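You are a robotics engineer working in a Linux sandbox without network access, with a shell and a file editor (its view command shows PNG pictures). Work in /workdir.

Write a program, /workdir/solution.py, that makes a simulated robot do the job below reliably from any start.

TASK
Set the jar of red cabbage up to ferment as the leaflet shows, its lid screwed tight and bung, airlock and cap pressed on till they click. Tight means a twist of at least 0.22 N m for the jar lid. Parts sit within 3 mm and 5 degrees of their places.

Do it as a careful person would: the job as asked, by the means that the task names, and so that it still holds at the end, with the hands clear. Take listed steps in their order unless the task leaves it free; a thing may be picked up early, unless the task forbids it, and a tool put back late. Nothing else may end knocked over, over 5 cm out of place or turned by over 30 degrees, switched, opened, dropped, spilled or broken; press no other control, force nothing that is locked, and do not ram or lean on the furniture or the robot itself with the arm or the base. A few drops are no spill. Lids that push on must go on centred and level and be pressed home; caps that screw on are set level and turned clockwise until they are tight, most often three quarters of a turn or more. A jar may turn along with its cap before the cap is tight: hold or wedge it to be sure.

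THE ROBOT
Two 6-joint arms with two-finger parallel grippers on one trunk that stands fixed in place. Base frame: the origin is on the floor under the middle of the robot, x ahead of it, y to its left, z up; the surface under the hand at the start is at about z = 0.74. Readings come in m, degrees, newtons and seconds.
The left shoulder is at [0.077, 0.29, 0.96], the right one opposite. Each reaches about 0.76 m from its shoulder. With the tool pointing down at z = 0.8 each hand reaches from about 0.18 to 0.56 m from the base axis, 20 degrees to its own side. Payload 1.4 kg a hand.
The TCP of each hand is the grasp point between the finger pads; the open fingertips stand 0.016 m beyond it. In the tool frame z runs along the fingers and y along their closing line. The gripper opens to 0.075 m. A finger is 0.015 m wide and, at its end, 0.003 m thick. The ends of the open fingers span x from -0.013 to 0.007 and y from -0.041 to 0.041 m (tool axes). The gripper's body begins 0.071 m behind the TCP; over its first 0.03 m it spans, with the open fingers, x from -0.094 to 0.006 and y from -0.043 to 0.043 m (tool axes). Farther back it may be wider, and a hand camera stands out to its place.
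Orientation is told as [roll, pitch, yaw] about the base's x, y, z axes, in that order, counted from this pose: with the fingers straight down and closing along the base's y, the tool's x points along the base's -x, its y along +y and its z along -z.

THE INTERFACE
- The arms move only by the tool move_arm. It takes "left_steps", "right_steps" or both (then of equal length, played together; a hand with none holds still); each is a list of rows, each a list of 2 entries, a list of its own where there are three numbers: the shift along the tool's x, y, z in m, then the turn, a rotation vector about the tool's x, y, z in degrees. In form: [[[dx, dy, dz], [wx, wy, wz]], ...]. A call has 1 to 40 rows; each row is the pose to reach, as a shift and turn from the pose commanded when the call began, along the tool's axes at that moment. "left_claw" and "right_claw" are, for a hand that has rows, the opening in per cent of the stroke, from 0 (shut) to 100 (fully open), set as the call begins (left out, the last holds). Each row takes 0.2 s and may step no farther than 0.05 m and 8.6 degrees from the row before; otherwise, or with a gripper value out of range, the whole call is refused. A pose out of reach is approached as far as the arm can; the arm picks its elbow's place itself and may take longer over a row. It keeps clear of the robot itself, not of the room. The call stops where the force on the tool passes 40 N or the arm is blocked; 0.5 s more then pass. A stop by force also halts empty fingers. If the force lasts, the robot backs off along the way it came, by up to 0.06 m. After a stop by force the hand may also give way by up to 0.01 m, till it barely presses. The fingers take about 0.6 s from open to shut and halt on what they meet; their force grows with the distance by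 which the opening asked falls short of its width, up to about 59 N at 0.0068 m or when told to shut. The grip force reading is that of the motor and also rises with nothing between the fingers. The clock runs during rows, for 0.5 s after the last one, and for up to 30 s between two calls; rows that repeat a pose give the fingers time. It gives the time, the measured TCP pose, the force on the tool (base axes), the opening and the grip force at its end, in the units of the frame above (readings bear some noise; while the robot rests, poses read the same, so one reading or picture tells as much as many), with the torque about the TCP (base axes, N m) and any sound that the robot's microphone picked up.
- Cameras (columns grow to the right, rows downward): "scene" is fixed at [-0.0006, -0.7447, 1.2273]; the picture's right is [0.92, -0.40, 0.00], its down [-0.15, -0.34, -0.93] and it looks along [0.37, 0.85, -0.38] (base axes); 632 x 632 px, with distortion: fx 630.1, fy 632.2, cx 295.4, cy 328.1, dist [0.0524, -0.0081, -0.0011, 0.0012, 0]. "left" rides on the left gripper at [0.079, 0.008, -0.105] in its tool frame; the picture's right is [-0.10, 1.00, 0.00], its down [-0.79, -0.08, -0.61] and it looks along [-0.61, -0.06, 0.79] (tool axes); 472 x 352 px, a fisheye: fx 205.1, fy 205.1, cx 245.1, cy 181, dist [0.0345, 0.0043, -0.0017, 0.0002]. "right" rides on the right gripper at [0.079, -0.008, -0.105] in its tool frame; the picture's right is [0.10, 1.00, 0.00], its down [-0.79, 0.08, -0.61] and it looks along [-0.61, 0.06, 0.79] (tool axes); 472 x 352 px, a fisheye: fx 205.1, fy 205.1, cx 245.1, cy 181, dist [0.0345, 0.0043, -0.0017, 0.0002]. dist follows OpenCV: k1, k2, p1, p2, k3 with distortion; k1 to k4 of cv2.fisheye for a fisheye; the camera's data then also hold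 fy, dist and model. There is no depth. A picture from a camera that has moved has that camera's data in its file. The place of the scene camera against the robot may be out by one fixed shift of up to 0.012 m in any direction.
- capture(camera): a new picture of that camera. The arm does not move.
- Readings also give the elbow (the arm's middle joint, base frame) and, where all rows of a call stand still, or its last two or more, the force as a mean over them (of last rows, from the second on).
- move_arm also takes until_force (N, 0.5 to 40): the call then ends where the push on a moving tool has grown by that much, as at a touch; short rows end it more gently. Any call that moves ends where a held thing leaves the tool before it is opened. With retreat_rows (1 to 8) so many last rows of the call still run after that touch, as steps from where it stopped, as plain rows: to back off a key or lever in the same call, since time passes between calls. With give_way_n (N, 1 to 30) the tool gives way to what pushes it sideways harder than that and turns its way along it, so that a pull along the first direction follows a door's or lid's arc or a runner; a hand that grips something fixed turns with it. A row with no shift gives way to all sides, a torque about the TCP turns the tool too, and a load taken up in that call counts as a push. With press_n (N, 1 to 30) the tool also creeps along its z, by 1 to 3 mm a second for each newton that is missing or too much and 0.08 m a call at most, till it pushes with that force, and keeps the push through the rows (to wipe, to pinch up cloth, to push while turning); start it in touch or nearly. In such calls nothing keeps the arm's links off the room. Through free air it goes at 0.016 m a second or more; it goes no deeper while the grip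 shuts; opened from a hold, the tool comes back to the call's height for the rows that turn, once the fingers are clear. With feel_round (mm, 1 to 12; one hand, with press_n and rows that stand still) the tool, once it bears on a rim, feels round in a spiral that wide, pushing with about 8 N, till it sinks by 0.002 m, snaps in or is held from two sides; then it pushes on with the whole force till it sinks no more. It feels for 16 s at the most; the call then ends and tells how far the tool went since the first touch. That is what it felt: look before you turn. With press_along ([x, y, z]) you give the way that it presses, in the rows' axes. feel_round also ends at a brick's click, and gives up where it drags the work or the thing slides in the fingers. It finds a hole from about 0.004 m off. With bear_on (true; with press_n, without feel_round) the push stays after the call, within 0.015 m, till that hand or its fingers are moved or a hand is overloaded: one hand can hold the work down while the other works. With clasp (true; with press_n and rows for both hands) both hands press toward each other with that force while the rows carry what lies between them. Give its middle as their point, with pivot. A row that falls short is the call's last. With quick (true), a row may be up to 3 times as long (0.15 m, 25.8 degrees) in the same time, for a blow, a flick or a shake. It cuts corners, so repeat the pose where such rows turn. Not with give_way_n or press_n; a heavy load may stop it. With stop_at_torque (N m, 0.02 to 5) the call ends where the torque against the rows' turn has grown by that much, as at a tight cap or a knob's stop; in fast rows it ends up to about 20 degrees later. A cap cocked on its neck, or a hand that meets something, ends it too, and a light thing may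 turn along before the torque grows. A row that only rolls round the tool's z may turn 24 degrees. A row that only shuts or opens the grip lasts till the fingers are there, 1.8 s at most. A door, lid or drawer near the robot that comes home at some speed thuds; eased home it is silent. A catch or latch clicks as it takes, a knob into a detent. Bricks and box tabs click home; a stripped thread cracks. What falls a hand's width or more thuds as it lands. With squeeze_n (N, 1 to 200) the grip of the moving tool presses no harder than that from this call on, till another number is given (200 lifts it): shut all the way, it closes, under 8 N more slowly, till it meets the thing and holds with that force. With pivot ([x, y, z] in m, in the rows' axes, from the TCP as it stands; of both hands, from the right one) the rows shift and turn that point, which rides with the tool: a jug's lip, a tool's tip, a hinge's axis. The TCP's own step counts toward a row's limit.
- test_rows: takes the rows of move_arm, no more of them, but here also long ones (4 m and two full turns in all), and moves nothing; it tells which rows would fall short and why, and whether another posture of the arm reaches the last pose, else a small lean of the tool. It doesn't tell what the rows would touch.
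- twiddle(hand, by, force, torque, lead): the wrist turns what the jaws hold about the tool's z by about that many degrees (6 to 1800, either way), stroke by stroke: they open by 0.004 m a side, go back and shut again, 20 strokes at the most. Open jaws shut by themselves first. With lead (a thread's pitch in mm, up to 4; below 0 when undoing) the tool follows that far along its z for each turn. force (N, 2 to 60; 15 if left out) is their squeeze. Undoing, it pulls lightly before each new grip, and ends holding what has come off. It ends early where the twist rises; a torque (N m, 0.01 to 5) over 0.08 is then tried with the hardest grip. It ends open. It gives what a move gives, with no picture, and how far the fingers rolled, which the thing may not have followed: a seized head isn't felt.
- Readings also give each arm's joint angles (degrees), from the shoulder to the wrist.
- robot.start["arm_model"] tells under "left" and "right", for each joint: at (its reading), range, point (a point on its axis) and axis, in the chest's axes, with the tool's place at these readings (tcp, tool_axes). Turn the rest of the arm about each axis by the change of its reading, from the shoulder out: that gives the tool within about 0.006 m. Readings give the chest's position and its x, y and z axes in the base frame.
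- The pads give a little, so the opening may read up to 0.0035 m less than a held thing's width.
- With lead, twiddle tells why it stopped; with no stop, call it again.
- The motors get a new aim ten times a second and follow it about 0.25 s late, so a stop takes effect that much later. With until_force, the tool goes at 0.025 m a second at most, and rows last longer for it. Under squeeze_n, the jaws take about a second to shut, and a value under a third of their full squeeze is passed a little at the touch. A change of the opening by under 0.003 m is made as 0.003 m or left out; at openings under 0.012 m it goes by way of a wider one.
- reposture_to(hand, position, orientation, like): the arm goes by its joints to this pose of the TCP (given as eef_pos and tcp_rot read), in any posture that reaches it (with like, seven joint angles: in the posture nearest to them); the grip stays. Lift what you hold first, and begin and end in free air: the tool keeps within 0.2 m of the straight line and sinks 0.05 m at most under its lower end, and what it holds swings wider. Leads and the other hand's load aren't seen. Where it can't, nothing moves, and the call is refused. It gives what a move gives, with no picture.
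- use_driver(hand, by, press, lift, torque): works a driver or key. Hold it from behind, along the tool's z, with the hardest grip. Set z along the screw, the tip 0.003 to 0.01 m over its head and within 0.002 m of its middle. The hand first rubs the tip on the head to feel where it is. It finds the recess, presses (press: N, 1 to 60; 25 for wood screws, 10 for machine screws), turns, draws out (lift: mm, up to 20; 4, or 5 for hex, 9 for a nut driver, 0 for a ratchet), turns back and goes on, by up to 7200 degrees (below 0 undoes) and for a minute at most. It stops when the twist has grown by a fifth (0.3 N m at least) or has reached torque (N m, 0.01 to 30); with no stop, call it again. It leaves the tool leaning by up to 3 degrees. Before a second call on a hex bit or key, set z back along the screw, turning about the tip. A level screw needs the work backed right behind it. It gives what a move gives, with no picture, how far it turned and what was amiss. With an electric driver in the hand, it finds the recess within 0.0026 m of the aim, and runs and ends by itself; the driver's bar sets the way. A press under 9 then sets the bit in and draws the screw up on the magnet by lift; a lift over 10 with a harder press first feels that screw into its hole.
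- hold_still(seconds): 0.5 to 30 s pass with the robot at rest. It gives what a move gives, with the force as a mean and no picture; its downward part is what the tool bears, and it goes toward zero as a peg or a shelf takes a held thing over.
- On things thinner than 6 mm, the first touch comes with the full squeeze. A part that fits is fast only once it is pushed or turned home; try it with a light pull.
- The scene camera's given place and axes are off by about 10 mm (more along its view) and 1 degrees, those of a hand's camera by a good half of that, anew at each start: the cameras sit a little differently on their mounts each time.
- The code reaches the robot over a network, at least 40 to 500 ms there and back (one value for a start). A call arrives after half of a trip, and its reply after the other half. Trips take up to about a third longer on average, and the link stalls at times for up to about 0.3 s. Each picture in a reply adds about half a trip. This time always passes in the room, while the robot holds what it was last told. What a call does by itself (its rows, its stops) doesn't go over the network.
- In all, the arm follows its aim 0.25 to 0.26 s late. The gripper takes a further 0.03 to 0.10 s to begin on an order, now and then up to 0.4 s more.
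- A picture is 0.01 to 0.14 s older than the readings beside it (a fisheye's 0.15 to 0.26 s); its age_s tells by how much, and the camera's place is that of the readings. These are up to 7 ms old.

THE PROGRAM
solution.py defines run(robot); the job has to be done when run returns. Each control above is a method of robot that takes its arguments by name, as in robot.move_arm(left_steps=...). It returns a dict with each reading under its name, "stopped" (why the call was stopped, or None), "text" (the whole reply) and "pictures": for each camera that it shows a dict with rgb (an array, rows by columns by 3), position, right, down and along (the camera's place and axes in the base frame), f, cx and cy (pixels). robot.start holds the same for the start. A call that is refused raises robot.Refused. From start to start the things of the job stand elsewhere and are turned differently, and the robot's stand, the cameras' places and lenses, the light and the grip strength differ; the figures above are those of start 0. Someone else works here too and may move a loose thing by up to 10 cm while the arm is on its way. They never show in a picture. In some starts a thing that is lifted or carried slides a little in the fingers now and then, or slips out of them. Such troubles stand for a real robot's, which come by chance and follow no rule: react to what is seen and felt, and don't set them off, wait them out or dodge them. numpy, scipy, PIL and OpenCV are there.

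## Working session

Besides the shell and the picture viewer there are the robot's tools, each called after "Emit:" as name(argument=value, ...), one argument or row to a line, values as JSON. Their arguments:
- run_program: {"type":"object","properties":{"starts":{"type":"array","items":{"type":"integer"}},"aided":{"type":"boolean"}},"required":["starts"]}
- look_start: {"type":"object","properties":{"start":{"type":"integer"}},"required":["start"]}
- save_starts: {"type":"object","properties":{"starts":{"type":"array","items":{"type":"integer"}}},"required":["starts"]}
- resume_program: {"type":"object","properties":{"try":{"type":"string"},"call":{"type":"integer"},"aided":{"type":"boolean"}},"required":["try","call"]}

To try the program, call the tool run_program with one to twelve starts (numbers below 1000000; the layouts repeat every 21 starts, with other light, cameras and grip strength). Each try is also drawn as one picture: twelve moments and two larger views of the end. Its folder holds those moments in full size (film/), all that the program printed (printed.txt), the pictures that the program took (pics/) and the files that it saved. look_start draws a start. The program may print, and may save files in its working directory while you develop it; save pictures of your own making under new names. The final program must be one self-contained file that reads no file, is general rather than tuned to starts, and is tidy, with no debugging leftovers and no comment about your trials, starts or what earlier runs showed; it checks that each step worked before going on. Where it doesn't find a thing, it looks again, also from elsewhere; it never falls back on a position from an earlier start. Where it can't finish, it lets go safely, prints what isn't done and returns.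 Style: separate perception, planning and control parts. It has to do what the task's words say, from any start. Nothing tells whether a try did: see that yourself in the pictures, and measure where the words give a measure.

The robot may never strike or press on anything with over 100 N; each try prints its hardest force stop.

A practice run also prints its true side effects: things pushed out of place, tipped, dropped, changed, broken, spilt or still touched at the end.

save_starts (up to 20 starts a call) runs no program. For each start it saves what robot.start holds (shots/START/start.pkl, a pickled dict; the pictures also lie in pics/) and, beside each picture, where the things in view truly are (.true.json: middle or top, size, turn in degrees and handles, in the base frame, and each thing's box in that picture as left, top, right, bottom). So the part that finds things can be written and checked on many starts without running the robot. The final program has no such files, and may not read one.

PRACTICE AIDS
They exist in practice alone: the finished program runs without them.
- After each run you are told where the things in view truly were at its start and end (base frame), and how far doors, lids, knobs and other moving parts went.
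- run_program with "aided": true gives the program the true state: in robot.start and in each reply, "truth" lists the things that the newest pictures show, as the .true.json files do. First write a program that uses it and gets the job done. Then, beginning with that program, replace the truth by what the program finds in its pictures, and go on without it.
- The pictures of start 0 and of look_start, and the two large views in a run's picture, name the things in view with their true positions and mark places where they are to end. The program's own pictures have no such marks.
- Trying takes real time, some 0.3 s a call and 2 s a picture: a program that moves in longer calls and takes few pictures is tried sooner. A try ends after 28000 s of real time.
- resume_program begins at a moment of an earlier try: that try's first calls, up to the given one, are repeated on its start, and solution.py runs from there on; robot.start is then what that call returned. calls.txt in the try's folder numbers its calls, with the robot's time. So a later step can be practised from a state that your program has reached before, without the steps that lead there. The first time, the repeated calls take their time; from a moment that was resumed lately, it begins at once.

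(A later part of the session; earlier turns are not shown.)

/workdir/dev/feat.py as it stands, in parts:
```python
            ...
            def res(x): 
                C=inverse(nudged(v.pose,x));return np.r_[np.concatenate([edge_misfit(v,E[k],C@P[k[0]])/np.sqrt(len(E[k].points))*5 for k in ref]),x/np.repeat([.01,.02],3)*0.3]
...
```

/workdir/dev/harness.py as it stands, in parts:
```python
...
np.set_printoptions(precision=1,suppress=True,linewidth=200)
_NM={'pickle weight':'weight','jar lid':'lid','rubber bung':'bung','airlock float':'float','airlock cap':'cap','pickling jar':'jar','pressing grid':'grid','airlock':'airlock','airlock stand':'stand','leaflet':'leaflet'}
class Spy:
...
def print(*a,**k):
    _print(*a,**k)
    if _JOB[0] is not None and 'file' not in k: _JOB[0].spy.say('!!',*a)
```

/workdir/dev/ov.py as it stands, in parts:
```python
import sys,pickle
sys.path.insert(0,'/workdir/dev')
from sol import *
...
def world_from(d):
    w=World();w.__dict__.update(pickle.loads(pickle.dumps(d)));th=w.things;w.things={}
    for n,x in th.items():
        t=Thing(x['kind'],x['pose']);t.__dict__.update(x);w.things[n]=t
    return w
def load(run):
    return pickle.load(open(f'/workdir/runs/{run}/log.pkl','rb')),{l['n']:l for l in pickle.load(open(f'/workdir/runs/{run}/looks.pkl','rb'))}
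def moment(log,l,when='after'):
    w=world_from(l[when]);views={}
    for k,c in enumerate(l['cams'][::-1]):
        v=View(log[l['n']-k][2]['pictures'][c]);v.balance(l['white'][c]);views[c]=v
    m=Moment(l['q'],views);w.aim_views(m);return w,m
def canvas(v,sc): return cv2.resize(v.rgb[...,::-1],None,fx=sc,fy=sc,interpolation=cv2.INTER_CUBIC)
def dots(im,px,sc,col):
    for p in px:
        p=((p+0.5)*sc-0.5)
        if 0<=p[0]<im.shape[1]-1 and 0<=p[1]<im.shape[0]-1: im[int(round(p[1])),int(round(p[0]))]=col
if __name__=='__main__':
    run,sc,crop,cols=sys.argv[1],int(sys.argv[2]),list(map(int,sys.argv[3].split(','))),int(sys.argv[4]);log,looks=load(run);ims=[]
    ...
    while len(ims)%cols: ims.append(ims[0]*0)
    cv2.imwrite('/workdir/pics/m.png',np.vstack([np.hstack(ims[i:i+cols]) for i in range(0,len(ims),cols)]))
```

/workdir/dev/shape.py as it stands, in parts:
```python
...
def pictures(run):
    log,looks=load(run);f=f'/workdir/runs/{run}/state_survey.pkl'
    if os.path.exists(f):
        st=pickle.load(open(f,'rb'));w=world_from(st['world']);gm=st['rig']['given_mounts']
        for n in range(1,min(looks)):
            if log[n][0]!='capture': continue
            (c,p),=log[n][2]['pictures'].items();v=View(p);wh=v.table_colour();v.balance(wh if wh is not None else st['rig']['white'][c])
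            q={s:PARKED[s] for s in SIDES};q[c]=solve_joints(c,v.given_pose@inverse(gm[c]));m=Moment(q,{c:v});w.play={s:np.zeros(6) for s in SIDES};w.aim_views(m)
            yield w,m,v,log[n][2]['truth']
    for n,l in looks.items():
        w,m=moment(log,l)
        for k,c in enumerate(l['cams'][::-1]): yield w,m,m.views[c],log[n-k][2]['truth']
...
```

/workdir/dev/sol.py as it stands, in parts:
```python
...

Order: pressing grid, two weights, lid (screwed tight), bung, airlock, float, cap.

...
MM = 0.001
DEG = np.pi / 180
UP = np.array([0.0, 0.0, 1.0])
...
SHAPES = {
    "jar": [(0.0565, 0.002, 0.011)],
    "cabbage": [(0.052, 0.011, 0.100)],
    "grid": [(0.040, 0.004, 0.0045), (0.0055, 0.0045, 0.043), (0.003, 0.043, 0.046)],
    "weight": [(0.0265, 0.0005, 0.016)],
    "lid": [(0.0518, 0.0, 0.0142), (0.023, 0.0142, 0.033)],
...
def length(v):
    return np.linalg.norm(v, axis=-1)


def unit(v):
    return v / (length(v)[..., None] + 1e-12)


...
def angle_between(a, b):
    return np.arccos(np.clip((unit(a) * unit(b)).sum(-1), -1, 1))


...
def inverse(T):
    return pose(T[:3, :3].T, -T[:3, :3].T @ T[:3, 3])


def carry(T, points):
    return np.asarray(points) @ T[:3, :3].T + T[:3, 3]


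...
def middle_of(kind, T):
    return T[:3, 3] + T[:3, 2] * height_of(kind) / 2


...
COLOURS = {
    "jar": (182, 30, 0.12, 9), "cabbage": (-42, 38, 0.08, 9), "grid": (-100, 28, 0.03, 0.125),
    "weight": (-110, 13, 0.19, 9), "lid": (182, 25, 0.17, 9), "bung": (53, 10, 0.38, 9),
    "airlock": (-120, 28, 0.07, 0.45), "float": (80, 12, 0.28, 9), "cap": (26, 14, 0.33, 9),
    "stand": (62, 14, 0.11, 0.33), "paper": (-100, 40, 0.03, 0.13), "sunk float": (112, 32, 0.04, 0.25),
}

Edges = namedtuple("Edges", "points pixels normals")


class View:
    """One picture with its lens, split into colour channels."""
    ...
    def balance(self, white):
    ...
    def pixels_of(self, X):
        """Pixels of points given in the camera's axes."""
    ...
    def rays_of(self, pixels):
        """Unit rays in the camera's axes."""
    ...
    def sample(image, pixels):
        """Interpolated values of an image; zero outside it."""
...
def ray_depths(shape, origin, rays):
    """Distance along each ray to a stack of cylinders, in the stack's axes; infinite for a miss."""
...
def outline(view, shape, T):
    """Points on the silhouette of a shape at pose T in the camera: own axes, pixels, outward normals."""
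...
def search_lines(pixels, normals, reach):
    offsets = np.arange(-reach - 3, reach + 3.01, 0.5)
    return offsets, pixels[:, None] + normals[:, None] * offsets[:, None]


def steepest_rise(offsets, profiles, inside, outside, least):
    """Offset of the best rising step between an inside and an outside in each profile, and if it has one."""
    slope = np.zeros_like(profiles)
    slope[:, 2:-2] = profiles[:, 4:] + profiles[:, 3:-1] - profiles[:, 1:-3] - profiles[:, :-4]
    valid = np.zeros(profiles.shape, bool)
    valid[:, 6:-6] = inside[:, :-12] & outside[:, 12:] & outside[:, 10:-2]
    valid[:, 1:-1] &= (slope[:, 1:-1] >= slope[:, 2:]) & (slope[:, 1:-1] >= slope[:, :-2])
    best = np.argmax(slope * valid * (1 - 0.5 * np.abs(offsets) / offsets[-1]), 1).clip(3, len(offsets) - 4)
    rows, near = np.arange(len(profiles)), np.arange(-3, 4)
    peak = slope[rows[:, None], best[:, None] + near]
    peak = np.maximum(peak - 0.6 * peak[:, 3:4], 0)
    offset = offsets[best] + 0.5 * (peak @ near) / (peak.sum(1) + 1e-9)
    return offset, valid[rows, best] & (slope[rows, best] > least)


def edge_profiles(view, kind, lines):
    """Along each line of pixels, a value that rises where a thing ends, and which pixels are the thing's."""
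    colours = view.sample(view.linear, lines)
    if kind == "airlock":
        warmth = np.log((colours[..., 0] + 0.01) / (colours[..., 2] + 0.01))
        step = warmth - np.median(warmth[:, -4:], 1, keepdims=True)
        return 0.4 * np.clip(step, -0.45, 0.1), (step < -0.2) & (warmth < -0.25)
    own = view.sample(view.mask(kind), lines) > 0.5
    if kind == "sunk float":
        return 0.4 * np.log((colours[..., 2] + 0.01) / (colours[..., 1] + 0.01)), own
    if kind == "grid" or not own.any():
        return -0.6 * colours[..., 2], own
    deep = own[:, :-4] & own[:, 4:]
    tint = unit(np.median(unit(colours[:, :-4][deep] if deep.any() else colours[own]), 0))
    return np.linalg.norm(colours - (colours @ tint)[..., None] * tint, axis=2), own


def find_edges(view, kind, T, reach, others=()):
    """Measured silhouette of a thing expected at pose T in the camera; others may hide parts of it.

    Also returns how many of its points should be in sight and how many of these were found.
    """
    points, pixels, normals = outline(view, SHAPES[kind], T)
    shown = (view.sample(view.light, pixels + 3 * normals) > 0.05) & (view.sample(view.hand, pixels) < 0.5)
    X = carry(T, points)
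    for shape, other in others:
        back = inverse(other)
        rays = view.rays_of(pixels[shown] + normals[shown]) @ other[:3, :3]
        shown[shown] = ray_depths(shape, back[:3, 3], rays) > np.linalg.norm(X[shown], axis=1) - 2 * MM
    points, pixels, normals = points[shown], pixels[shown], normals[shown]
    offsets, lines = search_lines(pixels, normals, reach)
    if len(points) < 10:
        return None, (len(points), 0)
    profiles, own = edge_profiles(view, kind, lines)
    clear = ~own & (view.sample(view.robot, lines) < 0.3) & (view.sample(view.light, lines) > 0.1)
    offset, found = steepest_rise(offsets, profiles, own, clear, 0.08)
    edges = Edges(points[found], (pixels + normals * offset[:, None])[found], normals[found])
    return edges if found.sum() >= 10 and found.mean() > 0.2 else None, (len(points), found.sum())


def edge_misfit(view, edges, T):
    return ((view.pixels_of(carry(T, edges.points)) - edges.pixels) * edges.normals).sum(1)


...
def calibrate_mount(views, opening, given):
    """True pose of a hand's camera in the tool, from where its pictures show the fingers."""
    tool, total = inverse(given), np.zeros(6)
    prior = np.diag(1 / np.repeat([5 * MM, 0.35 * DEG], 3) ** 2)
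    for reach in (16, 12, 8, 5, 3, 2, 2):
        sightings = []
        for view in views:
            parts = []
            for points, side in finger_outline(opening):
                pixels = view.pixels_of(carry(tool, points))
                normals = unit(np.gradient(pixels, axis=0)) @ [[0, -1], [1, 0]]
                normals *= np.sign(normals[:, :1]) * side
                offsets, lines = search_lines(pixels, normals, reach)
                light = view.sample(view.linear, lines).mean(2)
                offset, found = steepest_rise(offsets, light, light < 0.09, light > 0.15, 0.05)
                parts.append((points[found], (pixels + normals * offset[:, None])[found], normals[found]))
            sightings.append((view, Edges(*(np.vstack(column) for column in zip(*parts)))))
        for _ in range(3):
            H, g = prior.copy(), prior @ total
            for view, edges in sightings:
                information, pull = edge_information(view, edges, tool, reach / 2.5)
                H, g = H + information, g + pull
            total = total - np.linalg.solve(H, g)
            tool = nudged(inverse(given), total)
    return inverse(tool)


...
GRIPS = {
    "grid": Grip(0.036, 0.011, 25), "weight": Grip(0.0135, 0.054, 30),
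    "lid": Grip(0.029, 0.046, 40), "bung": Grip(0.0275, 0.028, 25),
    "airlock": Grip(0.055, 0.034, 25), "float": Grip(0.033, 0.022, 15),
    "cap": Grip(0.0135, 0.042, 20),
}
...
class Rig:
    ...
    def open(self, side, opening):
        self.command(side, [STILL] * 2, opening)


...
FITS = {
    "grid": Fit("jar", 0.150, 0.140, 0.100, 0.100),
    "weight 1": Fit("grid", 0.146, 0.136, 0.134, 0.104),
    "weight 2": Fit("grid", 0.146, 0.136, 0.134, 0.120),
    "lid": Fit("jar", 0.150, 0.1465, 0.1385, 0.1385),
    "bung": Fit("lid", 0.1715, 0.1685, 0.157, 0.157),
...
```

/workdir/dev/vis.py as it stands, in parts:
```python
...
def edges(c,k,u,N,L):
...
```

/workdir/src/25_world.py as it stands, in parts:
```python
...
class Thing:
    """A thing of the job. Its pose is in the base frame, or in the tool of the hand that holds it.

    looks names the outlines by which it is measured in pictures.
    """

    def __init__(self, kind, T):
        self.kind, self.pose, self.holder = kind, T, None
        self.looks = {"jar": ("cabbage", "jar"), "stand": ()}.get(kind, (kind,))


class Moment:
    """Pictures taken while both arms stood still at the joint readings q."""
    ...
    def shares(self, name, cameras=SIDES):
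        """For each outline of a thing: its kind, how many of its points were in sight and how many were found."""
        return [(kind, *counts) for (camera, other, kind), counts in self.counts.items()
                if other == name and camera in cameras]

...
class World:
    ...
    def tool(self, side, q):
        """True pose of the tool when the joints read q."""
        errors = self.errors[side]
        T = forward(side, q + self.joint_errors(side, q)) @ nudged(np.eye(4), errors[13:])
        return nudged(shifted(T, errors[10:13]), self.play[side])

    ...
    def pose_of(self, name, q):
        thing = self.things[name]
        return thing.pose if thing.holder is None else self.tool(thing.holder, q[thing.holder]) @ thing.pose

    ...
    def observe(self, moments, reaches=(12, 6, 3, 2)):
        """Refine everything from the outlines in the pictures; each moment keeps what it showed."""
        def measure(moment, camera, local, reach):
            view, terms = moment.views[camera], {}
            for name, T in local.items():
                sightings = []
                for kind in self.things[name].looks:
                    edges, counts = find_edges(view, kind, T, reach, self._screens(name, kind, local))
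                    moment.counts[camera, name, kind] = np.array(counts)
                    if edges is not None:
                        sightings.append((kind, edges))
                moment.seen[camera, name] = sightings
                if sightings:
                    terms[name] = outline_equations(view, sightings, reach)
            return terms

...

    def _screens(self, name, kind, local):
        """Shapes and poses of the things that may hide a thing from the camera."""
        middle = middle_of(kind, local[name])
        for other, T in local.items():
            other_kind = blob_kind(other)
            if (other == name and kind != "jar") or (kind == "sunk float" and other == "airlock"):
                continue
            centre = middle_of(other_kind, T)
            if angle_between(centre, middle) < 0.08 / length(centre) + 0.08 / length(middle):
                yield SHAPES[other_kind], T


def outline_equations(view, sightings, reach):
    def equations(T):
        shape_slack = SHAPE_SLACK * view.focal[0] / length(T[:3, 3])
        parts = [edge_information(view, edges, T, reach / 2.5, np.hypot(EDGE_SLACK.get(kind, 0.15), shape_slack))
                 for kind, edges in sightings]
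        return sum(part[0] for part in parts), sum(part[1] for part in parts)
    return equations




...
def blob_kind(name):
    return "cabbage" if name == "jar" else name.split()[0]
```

```bash
cd /workdir && python3 - <<'E'
p='src/20_vision.py';s=open(p).read()
a=s.index('def steepest_rise');b=s.index('def edge_profiles')
s=s[:a]+'''def slopes_of(profiles):
    slopes = np.zeros_like(profiles)
    slopes[:, 2:-2] = profiles[:, 4:] + profiles[:, 3:-1] - profiles[:, 1:-3] - profiles[:, :-4]
    return slopes


def between(inside, outside):
    """The places on each search line that have an inside shortly before and an outside shortly after them."""
    return np.pad(inside[:, :-12] & outside[:, 12:] & outside[:, 10:-2], ((0, 0), (6, 6)))


def best_peaks(offsets, slopes, merits):
    """Offset of the best peak of slope on each search line, and whether it has one; merits weigh the places."""
    peaks = np.pad((slopes[:, 1:-1] >= slopes[:, 2:]) & (slopes[:, 1:-1] >= slopes[:, :-2]), ((0, 0), (1, 1)))
    scores = slopes * merits * peaks * (1 - 0.5 * np.abs(offsets) / offsets[-1])
    best, near = scores.argmax(1).clip(3, len(offsets) - 4), np.arange(-3, 4)
    peak = np.take_along_axis(slopes, best[:, None] + near, 1)
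    peak = np.maximum(peak - 0.6 * peak[:, 3:4], 0)
    return offsets[best] + 0.5 * (peak @ near) / (peak.sum(1) + 1e-9), scores.max(1) > 0


'''+s[b:]
s=s.replace('''def edge_profiles(view, kind, lines):
    """Along each line of pixels, a value that rises where a thing ends, and which pixels are the thing's."""
    colours = view.sample(view.linear, lines)
''','''def edge_profiles(view, kind, lines, colours):
    """Along each line of pixels, a value that rises where a thing ends, and which pixels are the thing's."""
''')
a=s.index('def find_edges');b=s.index('def edge_misfit')
s=s[:a]+'''def find_edges(view, kind, T, reach, screens=()):
    """Measured silhouette of a thing expected at pose T in the camera; screens may hide parts of it.

    Also returns how many of its points should be in sight, and at how many its own colour ends.
    An opaque thing is also measured where a sheen or a like background leaves just some contrast.
    """
    points, pixels, normals = outline(view, SHAPES[kind], T)
    shown = (view.sample(view.light, pixels + 3 * normals) > 0.05) & (view.sample(view.hand, pixels) < 0.5)
    distances = length(carry(T, points))
    for shape, other, behind in screens:
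        rays = view.rays_of(pixels[shown] + normals[shown]) @ other[:3, :3]
        shown[shown] = ray_depths(shape, inverse(other)[:3, 3], rays) > distances[shown] + behind
    points, pixels, normals = points[shown], pixels[shown], normals[shown]
    if len(points) < 10:
        return Edges(points[:0], pixels[:0], normals[:0]), (len(points), 0)
    offsets, lines = search_lines(pixels, normals, reach)
    colours = view.sample(view.linear, lines)
    profiles, own = edge_profiles(view, kind, lines, colours)
    free = (view.sample(view.robot, lines) < 0.3) & (view.sample(view.light, lines) > 0.1)
    slopes, ends = slopes_of(profiles), between(own, free & ~own)
    offset, found = best_peaks(offsets, slopes, ends & (slopes > 0.08))
    counts = (len(points), found.sum())
    if kind in OPAQUE:
        slopes = length(slopes_of(colours))
        offset, found = best_peaks(offsets, slopes, between(free, free) * (slopes > 0.2 * length(colours)) * (1 + ends))
    return Edges(points[found], (pixels + normals * offset[:, None])[found], normals[found]), counts


'''+s[b:]
s=s.replace('''                offset, found = steepest_rise(offsets, light, light < 0.09, light > 0.15, 0.05)
''','''                slopes = slopes_of(light)
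                offset, found = best_peaks(offsets, slopes, between(light < 0.09, light > 0.15) & (slopes > 0.05))
''')
s=s.replace('''
Edges = namedtuple''','''OPAQUE = ("grid", "weight", "lid", "bung", "float", "cap")

Edges = namedtuple''')
open(p,'w').write(s)
p='src/25_world.py';s=open(p).read()
s=s.replace('''                    edges, counts = find_edges(view, kind, T, reach, self._screens(name, kind, local))
                    moment.counts[camera, name, kind] = np.array(counts)
                    if edges is not None:
''','''                    edges, (expected, found) = find_edges(view, kind, T, reach, self._screens(name, kind, local))
                    moment.counts[camera, name, kind] = (expected, found)
                    if len(edges.points) >= 10 and (found > 0.2 * expected or self.things[name].holder):
''')
a=s.index('    def _screens');b=s.index('def outline_equations')
s=s[:a]+'''    def _screens(self, name, kind, local):
        """Shapes and poses of the things that may hide a thing from the camera, and from how far behind it.

        One of the same colour hides its outline from behind as well.
        """
        middle = middle_of(kind, local[name])
        for other, T in local.items():
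            other_kind = blob_kind(other)
            if (other == name and kind != "jar") or (kind == "sunk float" and other == "airlock"):
                continue
            centre = middle_of(other_kind, T)
            if angle_between(centre, middle) < 0.08 / length(centre) + 0.08 / length(middle):
                yield SHAPES[other_kind], T, -2 * MM
                if other != name and COLOURS[self.things[other].kind][0] == COLOURS[kind][0]:
                    yield np.add(SHAPES[self.things[other].kind], np.array([2, -2, 2]) * MM), T, 1.0


'''+s[b:]
open(p,'w').write(s)
E
grep -n "edges is\|steepest_rise\|find_edges" src/*.py dev/zoom.py dev/shape.py dev/feat.py; python3 dev/build.py dev dev/full.py
cat > dev/replay.py <<'E'
"""Replay the estimator over a run's pictures; report errors of held/checked things against their base."""
import sys,pickle,os
os.environ['OMP_NUM_THREADS']='1';os.environ['OPENBLAS_NUM_THREADS']='1'
sys.path.insert(0,'/workdir/dev')
from ov import *
import sol
cv2.setNumThreads(1)
NM={'pickle weight':'weight','jar lid':'lid','rubber bung':'bung','airlock float':'float','airlock cap':'cap','pickling jar':'jar','pressing grid':'grid','airlock':'airlock','airlock stand':'stand'}
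def build(log,d):
    views={}
    for k,c in enumerate(d['cams'][::-1]):
        v=View(log[d['n']-k][2]['pictures'][c] if d['n'] else log[0][2]['pictures'][c]);v.balance(d['white'].get(c,np.array([200.,190,165])));views[c]=v
    m=Moment(d['q'],{c:views[c] for c in d['cams']});m.n=d['n'];return m
def truth_of(truth,w,q,name):
    k=w.things[name].kind;m=middle_of(k,w.pose_of(name,q));c=[x for x in truth if NM.get(x['name'])==k]
    return min(c,key=lambda x:np.linalg.norm(np.array(x['centre'])-m)) if c else None
def replay(run,hook=None,policy=None):
    log=pickle.load(open(f'/workdir/runs/{run}/log.pkl','rb'));ev=pickle.load(open(f'/workdir/runs/{run}/events.pkl','rb'))
    st=pickle.load(open(f'/workdir/runs/{run}/state_survey.pkl','rb'));w=world_from(st['world'])
    n0=int([l for l in open(f'/workdir/runs/{run}/trace.txt') if l.startswith('== checkpoint survey')][0].split()[-1])
    out=[];last=None;skip=False
    for name,n,a in ev:
        if n<=n0: continue
        if name=='observe':
            if not a or (last==n and len(a)==1): continue
            last=n;ms=[build(log,d) for d in a];w.observe(ms)
            if len(ms)==1:
                truth=sum((log[n-k][2].get('truth',[]) for k in range(len(ms[0].views))),[])
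                if hook: hook(w,ms[0],truth,out)
        elif name=='put' and len(a[0])>3: continue
        elif policy and policy(w,name,a[0],n): continue
        else: getattr(w,name)(*a[0],**a[1])
    return out
def errors(w,m,truth,out):
    for name,t in w.things.items():
        if not t.holder or len(m.views)<2: continue
        base=FITS[name].base;a,b=truth_of(truth,w,m.q,name),truth_of(truth,w,m.q,base)
        if a is None or b is None: continue
        T=w.pose_of(name,m.q);est=middle_of(t.kind,T)-middle_of(w.things[base].kind,w.things[base].pose);tr=np.array(a['centre'])-np.array(b['centre'])
        if length(tr[:2])>0.01: continue
        e=(est-tr)*1000;e[2]=(middle_of(t.kind,T)[2]-a['centre'][2])*1000
        f=unit(w.tool(t.holder,m.q[t.holder])[:3,0]*[-1,-1,0]);out.append((m.n,name,e[:2]@f[:2],np.cross(f,e)[2],e[2],angle_between(T[:3,2],UP)/DEG,a['tilt']))
def summary(res):
    from collections import defaultdict
    by=defaultdict(list)
    for run,out in res.items():
        per=defaultdict(list)
        for o in out: per[o[1]].append(o[2:])
        for k,v in per.items(): by[k.split()[0]].append(np.r_[np.mean(v[-3:],0)[:3],np.mean([abs(x[3]-x[4]) for x in v[-3:]])])
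    tot=[]
    for k,v in by.items():
        v=np.array(v);r=np.hypot(v[:,0],v[:,1]);tot+=list(r)
        print('%-8s n%2d fwd %+.2f±%.2f side %+.2f±%.2f z %+.2f±%.2f tilt %.1f max %.1f | rms %.2f max %.2f'%(k,len(v),v[:,0].mean(),v[:,0].std(),v[:,1].mean(),v[:,1].std(),v[:,2].mean(),v[:,2].std(),v[:,3].mean(),v[:,3].max(),np.sqrt((r**2).mean()),r.max()))
    print('all rms %.3f'%np.sqrt(np.mean(np.square(tot))))
def one(run): return replay(run,errors,POLICY[0])
POLICY=[None]
def bench(runs,policy=None,show=False):
    from multiprocessing import Pool
    POLICY[0]=policy
    with Pool(min(len(runs),os.cpu_count())) as p: res=dict(zip(runs,p.map(one,runs,1)))
    if show:
        for r,out in res.items():
            for o in out: print(r,o[0],o[1],np.round(o[2:],1))
    summary(res);return res
if __name__=='__main__': bench([a for a in sys.argv[1:] if a!='-v'],show='-v' in sys.argv)
E
nproc; time python3 dev/replay.py 021_start1 021_start5 -v
```

```text
src/20_vision.py:201:def find_edges(view, kind, T, reach, screens=()):
src/25_world.py:239:                    edges, (expected, found) = find_edges(view, kind, T, reach, self._screens(name, kind, local))
src/25_world.py:267:            return sum((np.array(find_edges(view, kind, local[name], 5, self._screens(name, kind, local))[1])
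dev/zoom.py:11:        dots(im,outline(v,SHAPES[k],T)[1],sc,(0,255,255));e,_=find_edges(v,k,T,3,w._screens(nm,k,local))
dev/shape.py:35:                e,cnt=find_edges(v,kind,local[nm],3,w._screens(nm,kind,local))
dev/feat.py:28:                    e,cnt=find_edges(v,kind,local[nm],3,w._screens(nm,kind,local))
2
021_start1 37 grid [-0.2  0.3 -0.5  0.5  1. ]
021_start1 42 grid [-0.1  0.5  0.1  0.4  1. ]
021_start1 45 grid [ 0.1  0.1 -0.   0.7  1. ]
021_start1 67 weight 1 [ 0.1 -0.3 -1.6  7.4  2. ]
021_start1 70 weight 1 [-0.1 -1.2 -0.6  7.2  2. ]
021_start1 76 weight 1 [-0.3 -1.1 -0.6  6.5  1. ]
021_start1 79 weight 1 [-0.6 -0.9 -1.3  6.3  1. ]
021_start1 102 weight 2 [ 0.7 -0.6  0.4  0.7  1. ]
021_start1 109 weight 2 [ 0.2 -0.5  0.5  0.3  0. ]
021_start1 112 weight 2 [ 0.3 -0.5  0.1  0.3  0. ]
021_start1 135 lid [ 0.7 -0.4  0.7  0.2  0. ]
021_start1 139 lid [ 1.3 -0.2  1.2  0.4  0. ]
021_start1 142 lid [0.8 0.2 0.9 0.1 0. ]
021_start1 269 bung [ 1.2 -0.5  0.5  2.4  2. ]
021_start1 274 bung [0.6 0.5 0.5 0.7 1. ]
021_start1 277 bung [0.2 0.2 0.8 0.3 0. ]
021_start1 307 airlock [-0.3  1.6  3.   2.   1. ]
021_start1 312 airlock [0.6 0.8 1.9 2.3 2. ]
021_start1 315 airlock [0.6 0.4 1.4 1.  0. ]
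021_start1 321 airlock [-0.3  0.7  2.   1.   0. ]
021_start1 324 airlock [0.1 1.  0.6 1.  1. ]
021_start1 362 float [ 0.9 -0.9  0.7  1.8  0. ]
021_start1 368 float [0.7 0.1 0.7 1.2 1. ]
021_start1 371 float [ 1.2 -0.2  0.8  1.   1. ]
021_start1 396 cap [0.6 0.9 0.7 0.4 1. ]
021_start1 399 cap [ 0.6 -0.1  1.1  0.4  1. ]
021_start1 402 cap [1.2 1.1 0.7 0.6 1. ]
021_start5 50 grid [ 1.1  1.  -0.4  4.   3. ]
021_start5 57 grid [ 1.5  0.5 -0.4  0.4  1. ]
021_start5 60 grid [ 1.7  0.6 -1.1  0.5  2. ]
021_start5 64 grid [ 1.4  1.4 -0.5  3.1  2. ]
021_start5 67 grid [ 1.3  0.4 -0.8  1.7  1. ]
021_start5 88 weight 1 [1.2 0.9 0.2 2.2 3. ]
021_start5 92 weight 1 [1.3 0.9 0.  1.5 2. ]
021_start5 95 weight 1 [ 1.9 -0.1  1.1  2.2  2. ]
021_start5 117 weight 2 [0.5 0.2 0.3 5.6 6. ]
021_start5 122 weight 2 [ 0.4 -0.2 -0.2  6.3  7. ]
021_start5 126 weight 2 [ 1.  -0.2 -0.1  6.8  7. ]
021_start5 130 weight 2 [1.  0.3 0.5 6.7 7. ]
021_start5 133 weight 2 [ 0.8 -0.8 -0.6  6.6  7. ]
grid     n 2 fwd +0.72±0.75 side +0.54±0.25 z -0.46±0.32 tilt 0.8 max 1.1 | rms 1.20 max 1.68
weight   n 4 fwd +0.60±0.67 side -0.32±0.59 z -0.03±0.50 tilt 1.6 max 5.3 | rms 1.12 max 1.57
lid      n 1 fwd +0.95±0.00 side -0.14±0.00 z +0.95±0.00 tilt 0.2 max 0.2 | rms 0.96 max 0.96
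bung     n 1 fwd +0.68±0.00 side +0.05±0.00 z +0.62±0.00 tilt 0.4 max 0.4 | rms 0.68 max 0.68
airlock  n 1 fwd +0.11±0.00 side +0.69±0.00 z +1.33±0.00 tilt 0.7 max 0.7 | rms 0.70 max 0.70
float    n 1 fwd +0.92±0.00 side -0.32±0.00 z +0.73±0.00 tilt 0.7 max 0.7 | rms 0.98 max 0.98
cap      n 1 fwd +0.82±0.00 side +0.63±0.00 z +0.85±0.00 tilt 0.5 max 0.5 | rms 1.03 max 1.03
all rms 1.036
real	0m15.969s
user	0m24.662s
sys	0m0.231s
```

```bash
cd /workdir && cat > dev/rz.py <<'E'
import sys
sys.path.insert(0,'/workdir/dev')
from replay import *
# rz.py run name scale w,h n:cam ...  replayed estimate + edges
run,name,sc,crop=sys.argv[1],sys.argv[2],int(sys.argv[3]),list(map(int,sys.argv[4].split(',')));want=[(int(a.split(':')[0]),{'l':'left','r':'right'}[a.split(':')[1]]) for a in sys.argv[5:]];ims=[]
class Done(Exception): pass
def hook(w,m,truth,out):
    if name in w.things and w.things[name].holder:
        t=truth_of(truth,w,m.q,name);T=w.pose_of(name,m.q);print(m.n,list(m.views),'tilt %.1f'%(angle_between(T[:3,2],UP)/DEG),t and t['tilt'],m.shares(name),carry(w.things[name].pose,UP*GRIPS[w.things[name].kind].height)*1000)
    for n,c in want:
        if n!=m.n: continue
        v=m.views[c];im=canvas(v,sc);raw=im.copy();T=inverse(v.pose)@w.pose_of(name,m.q)
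        for k in w.things[name].looks: dots(im,outline(v,SHAPES[k],T)[1],sc,(0,255,255))
        for k,e in m.seen.get((c,name),[]): dots(im,e.pixels,sc,(0,0,255));dots(im,e.pixels+1/sc,sc,(0,0,255))
        p=v.pixels_of(middle_of(w.things[name].kind,T)).astype(int);x0,y0=np.clip(p[0]-crop[0]//2,0,472-crop[0]),np.clip(p[1]-crop[1]//2,0,352-crop[1])
        s=np.s_[y0*sc:(y0+crop[1])*sc,x0*sc:(x0+crop[0])*sc];ims.append(im[s])
    if m.n>=max(n for n,c in want): raise Done
try: replay(run,hook)
except Done: pass
cv2.imwrite('/workdir/pics/m.png',np.hstack(ims))
E
grep -n "capture" runs/021_start1/trace.txt | sed -n 22,32p | tr '\n' ' '; python3 dev/rz.py 021_start1 "weight 1" 4 120,90 61:l 63:l 67:l 67:r
```

```text
71:#52 capture right 80:#55 capture right 83:#57 capture right 88:#61 capture right 93:#63 capture right 98:#66 capture left 99:#67 capture right 104:#69 capture left 105:#70 capture right 112:#75 capture left 113:#76 capture right 61 ['right'] tilt 0.3 1 [('weight', 144, np.int64(86))] [-0.33  0.09  7.86]Traceback (most recent call last):
  File "/workdir/dev/rz.py", line 18, in <module>
    try: replay(run,hook)
         ~~~~~~^^^^^^^^^^
  File "/workdir/dev/replay.py", line 29, in replay
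    if hook: hook(w,ms[0],truth,out)
             ~~~~^^^^^^^^^^^^^^^^^^^
  File "/workdir/dev/rz.py", line 12, in hook
    v=m.views[c];im=canvas(v,sc);raw=im.copy();T=inverse(v.pose)@w.pose_of(name,m.q)
      ~~~~~~~^^^
KeyError: 'left'
```

View /workdir/pics/m.png

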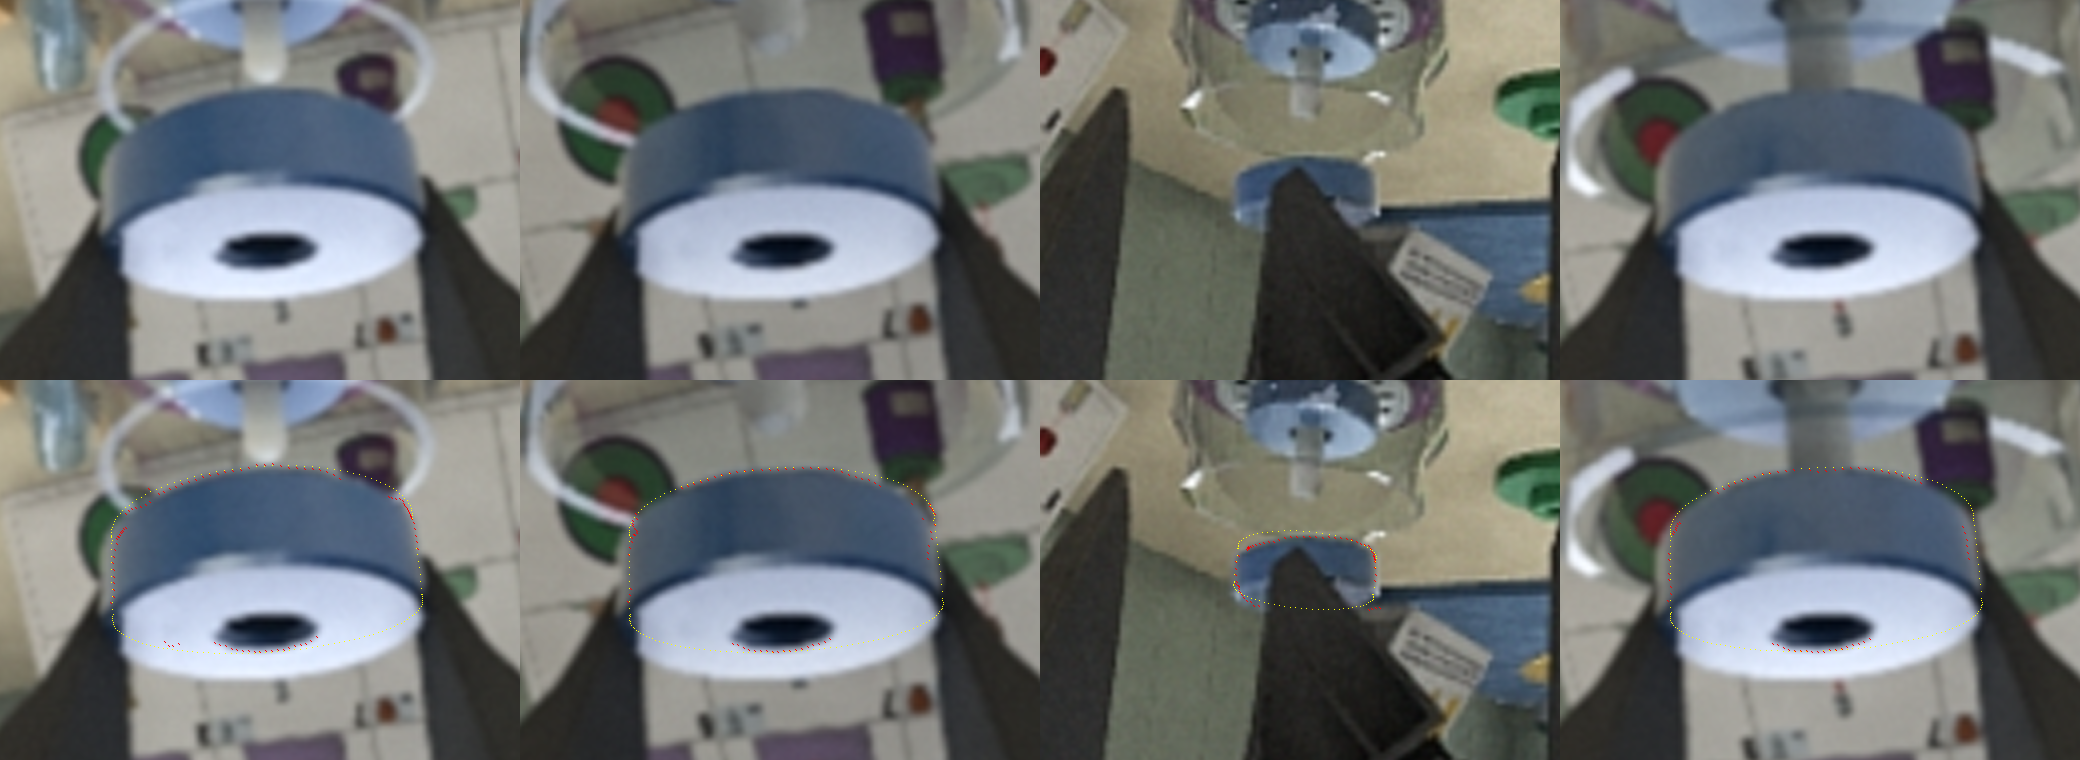

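```bash
cd /workdir && python3 dev/rz.py 021_start1 "weight 1" 3 120,100 61:r 63:r 67:r 67:l
```

```text
61 ['right'] tilt 0.3 1 [('weight', 144, np.int64(86))] [-0.33  0.09  7.86]
63 ['right'] tilt 7.7 2 [('weight', 153, np.int64(86))] [ 2.15 -0.34  8.2 ]
67 ['left', 'right'] tilt 7.4 2 [('weight', 65, np.int64(50)), ('weight', 161, np.int64(106))] [ 2.06 -0.55  8.65]
```

View /workdir/pics/m.png

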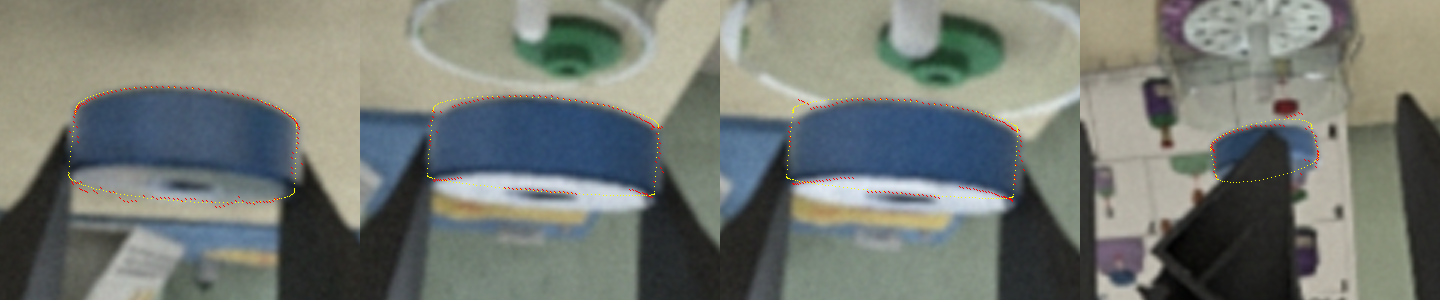

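```bash
cd /workdir && cat > dev/slides.py <<'E'
import sys,re,numpy as np
for run in sys.argv[1:]:
    cur=None;rows=[]
    def flush():
        if rows:
            a=np.array([r[0] for r in rows]);d=np.linalg.norm(np.diff(a,axis=0),axis=1) if len(a)>1 else [0]
            if max(d)>1.8: print(run,cur,' '.join('(%.1f,%.1f t%s)'%(r[0][0],r[0][2],r[1]) for r in rows))
    for l in open(f'/workdir/runs/{run}/trace.txt'):
        m=re.match(r'\s+held (.+?) true.*?tilt(\d+) .*inhand \[(.*?)\]',l)
        if m:
            if m[1]!=cur: flush();cur,rows=m[1],[]
            rows.append((np.array(m[3].split(),float),m[2]))
    flush()
E
python3 dev/slides.py 018_start0 019_start0 020_start1 020_start2 020_start3 020_start4 021_start1; grep -n "!!\|=====\|^--" runs/021_start1/trace.txt | cut -c1-150
```

```text
019_start0 cap (0.6,7.1 t0) (4.6,8.7 t3) (4.7,8.7 t0) (4.8,8.5 t0)
020_start2 weight 1 (0.6,9.6 t1) (1.6,8.0 t0) (1.5,8.1 t1) (1.5,8.2 t1) (1.4,8.3 t1)
020_start2 lid (1.1,7.2 t0) (4.2,10.0 t2) (4.2,10.0 t1) (4.2,10.1 t0)
020_start2 airlock (0.9,6.6 t90) (2.8,8.1 t4) (2.7,8.2 t1) (2.8,8.3 t1) (2.8,8.3 t1) (2.8,8.4 t1)
020_start2 float (1.2,7.4 t0) (3.2,8.8 t3) (3.3,8.6 t3) (3.4,8.5 t3) (3.4,8.5 t3) (3.4,8.5 t3)
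020_start2 cap (-0.2,5.7 t0) (1.5,4.0 t1) (1.6,3.8 t1) (1.6,3.8 t1) (1.6,3.8 t1) (1.6,3.8 t1)
020_start4 weight 1 (1.6,8.1 t1) (3.5,9.1 t0) (3.6,9.0 t6) (3.6,9.1 t6)
020_start4 lid (1.3,6.4 t0) (1.9,8.3 t1) (1.9,8.3 t1) (1.9,8.3 t1) (1.9,8.3 t1) (1.9,8.4 t0)
020_start4 cap (1.1,7.6 t0) (2.7,4.9 t4) (2.6,5.0 t3) (2.6,4.9 t4) (2.6,4.9 t3)
021_start1 bung (-0.5,7.4 t0) (-1.7,9.0 t0) (1.5,4.1 t2) (1.9,3.8 t1) (1.8,3.6 t0)
021_start1 cap (1.6,7.4 t0) (2.2,6.3 t1) (3.4,4.2 t1) (3.4,4.0 t1) (3.3,4.2 t1)
1:-- scan
27:===== grid
28:-- grasp grid left
41:-- bring grid
52:-- enter grid
74:===== grid true[  1.   1. 123.] tilt0 est[  0.   0. 123.] tilt0.0 err[-1. -1.  0.]
76:===== weight 1
77:-- grasp weight 1 right
91:-- bring weight 1
102:-- enter weight 1
131:===== weight 1 true[  0.   0. 112.] tilt0 est[  0.9   0.7 112. ] tilt0.0 err[0.9 0.7 0. ]
133:===== weight 2
134:-- grasp weight 2 left
148:-- bring weight 2
159:-- enter weight 2
184:===== weight 2 true[  0.   1. 128.] tilt0 est[  0.8   0.4 127.9] tilt0.0 err[ 0.8 -0.6 -0.1]
186:===== lid
187:-- grasp lid left
201:-- bring lid
212:-- enter lid
226:-- screw_lid
347:===== lid true[  0.   0. 155.] tilt0 est[  0.    0.  154.9] tilt0.0 err[ 0.   0.  -0.1]
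349:===== bung
350:-- grasp bung left
364:-- bring bung
375:-- enter bung
388:-- press_home bung
406:===== bung true[  0.   0. 172.] tilt0 est[  0.5  -0.1 172. ] tilt0.0 err[ 0.5 -0.1  0. ]
408:===== airlock
409:-- grasp airlock right
423:-- bring airlock
434:-- enter airlock
460:-- press_home airlock
486:===== airlock true[  0.   0. 205.] tilt0 est[  0.4   0.1 205. ] tilt0.0 err[0.4 0.1 0. ]
488:===== float
489:-- grasp float right
503:-- bring float
514:-- enter float
537:===== float true[ -3.   0. 216.] tilt0 est[  0.7   0.1 216. ] tilt0.0 err[3.7 0.1 0. ]
539:===== cap
540:-- grasp cap left
557:-- bring cap
568:-- enter cap
579:-- press_home cap
599:===== cap true[  0.   0. 240.] tilt0 est[  0.8   0.1 240.1] tilt0.0 err[0.8 0.1 0.1]
```

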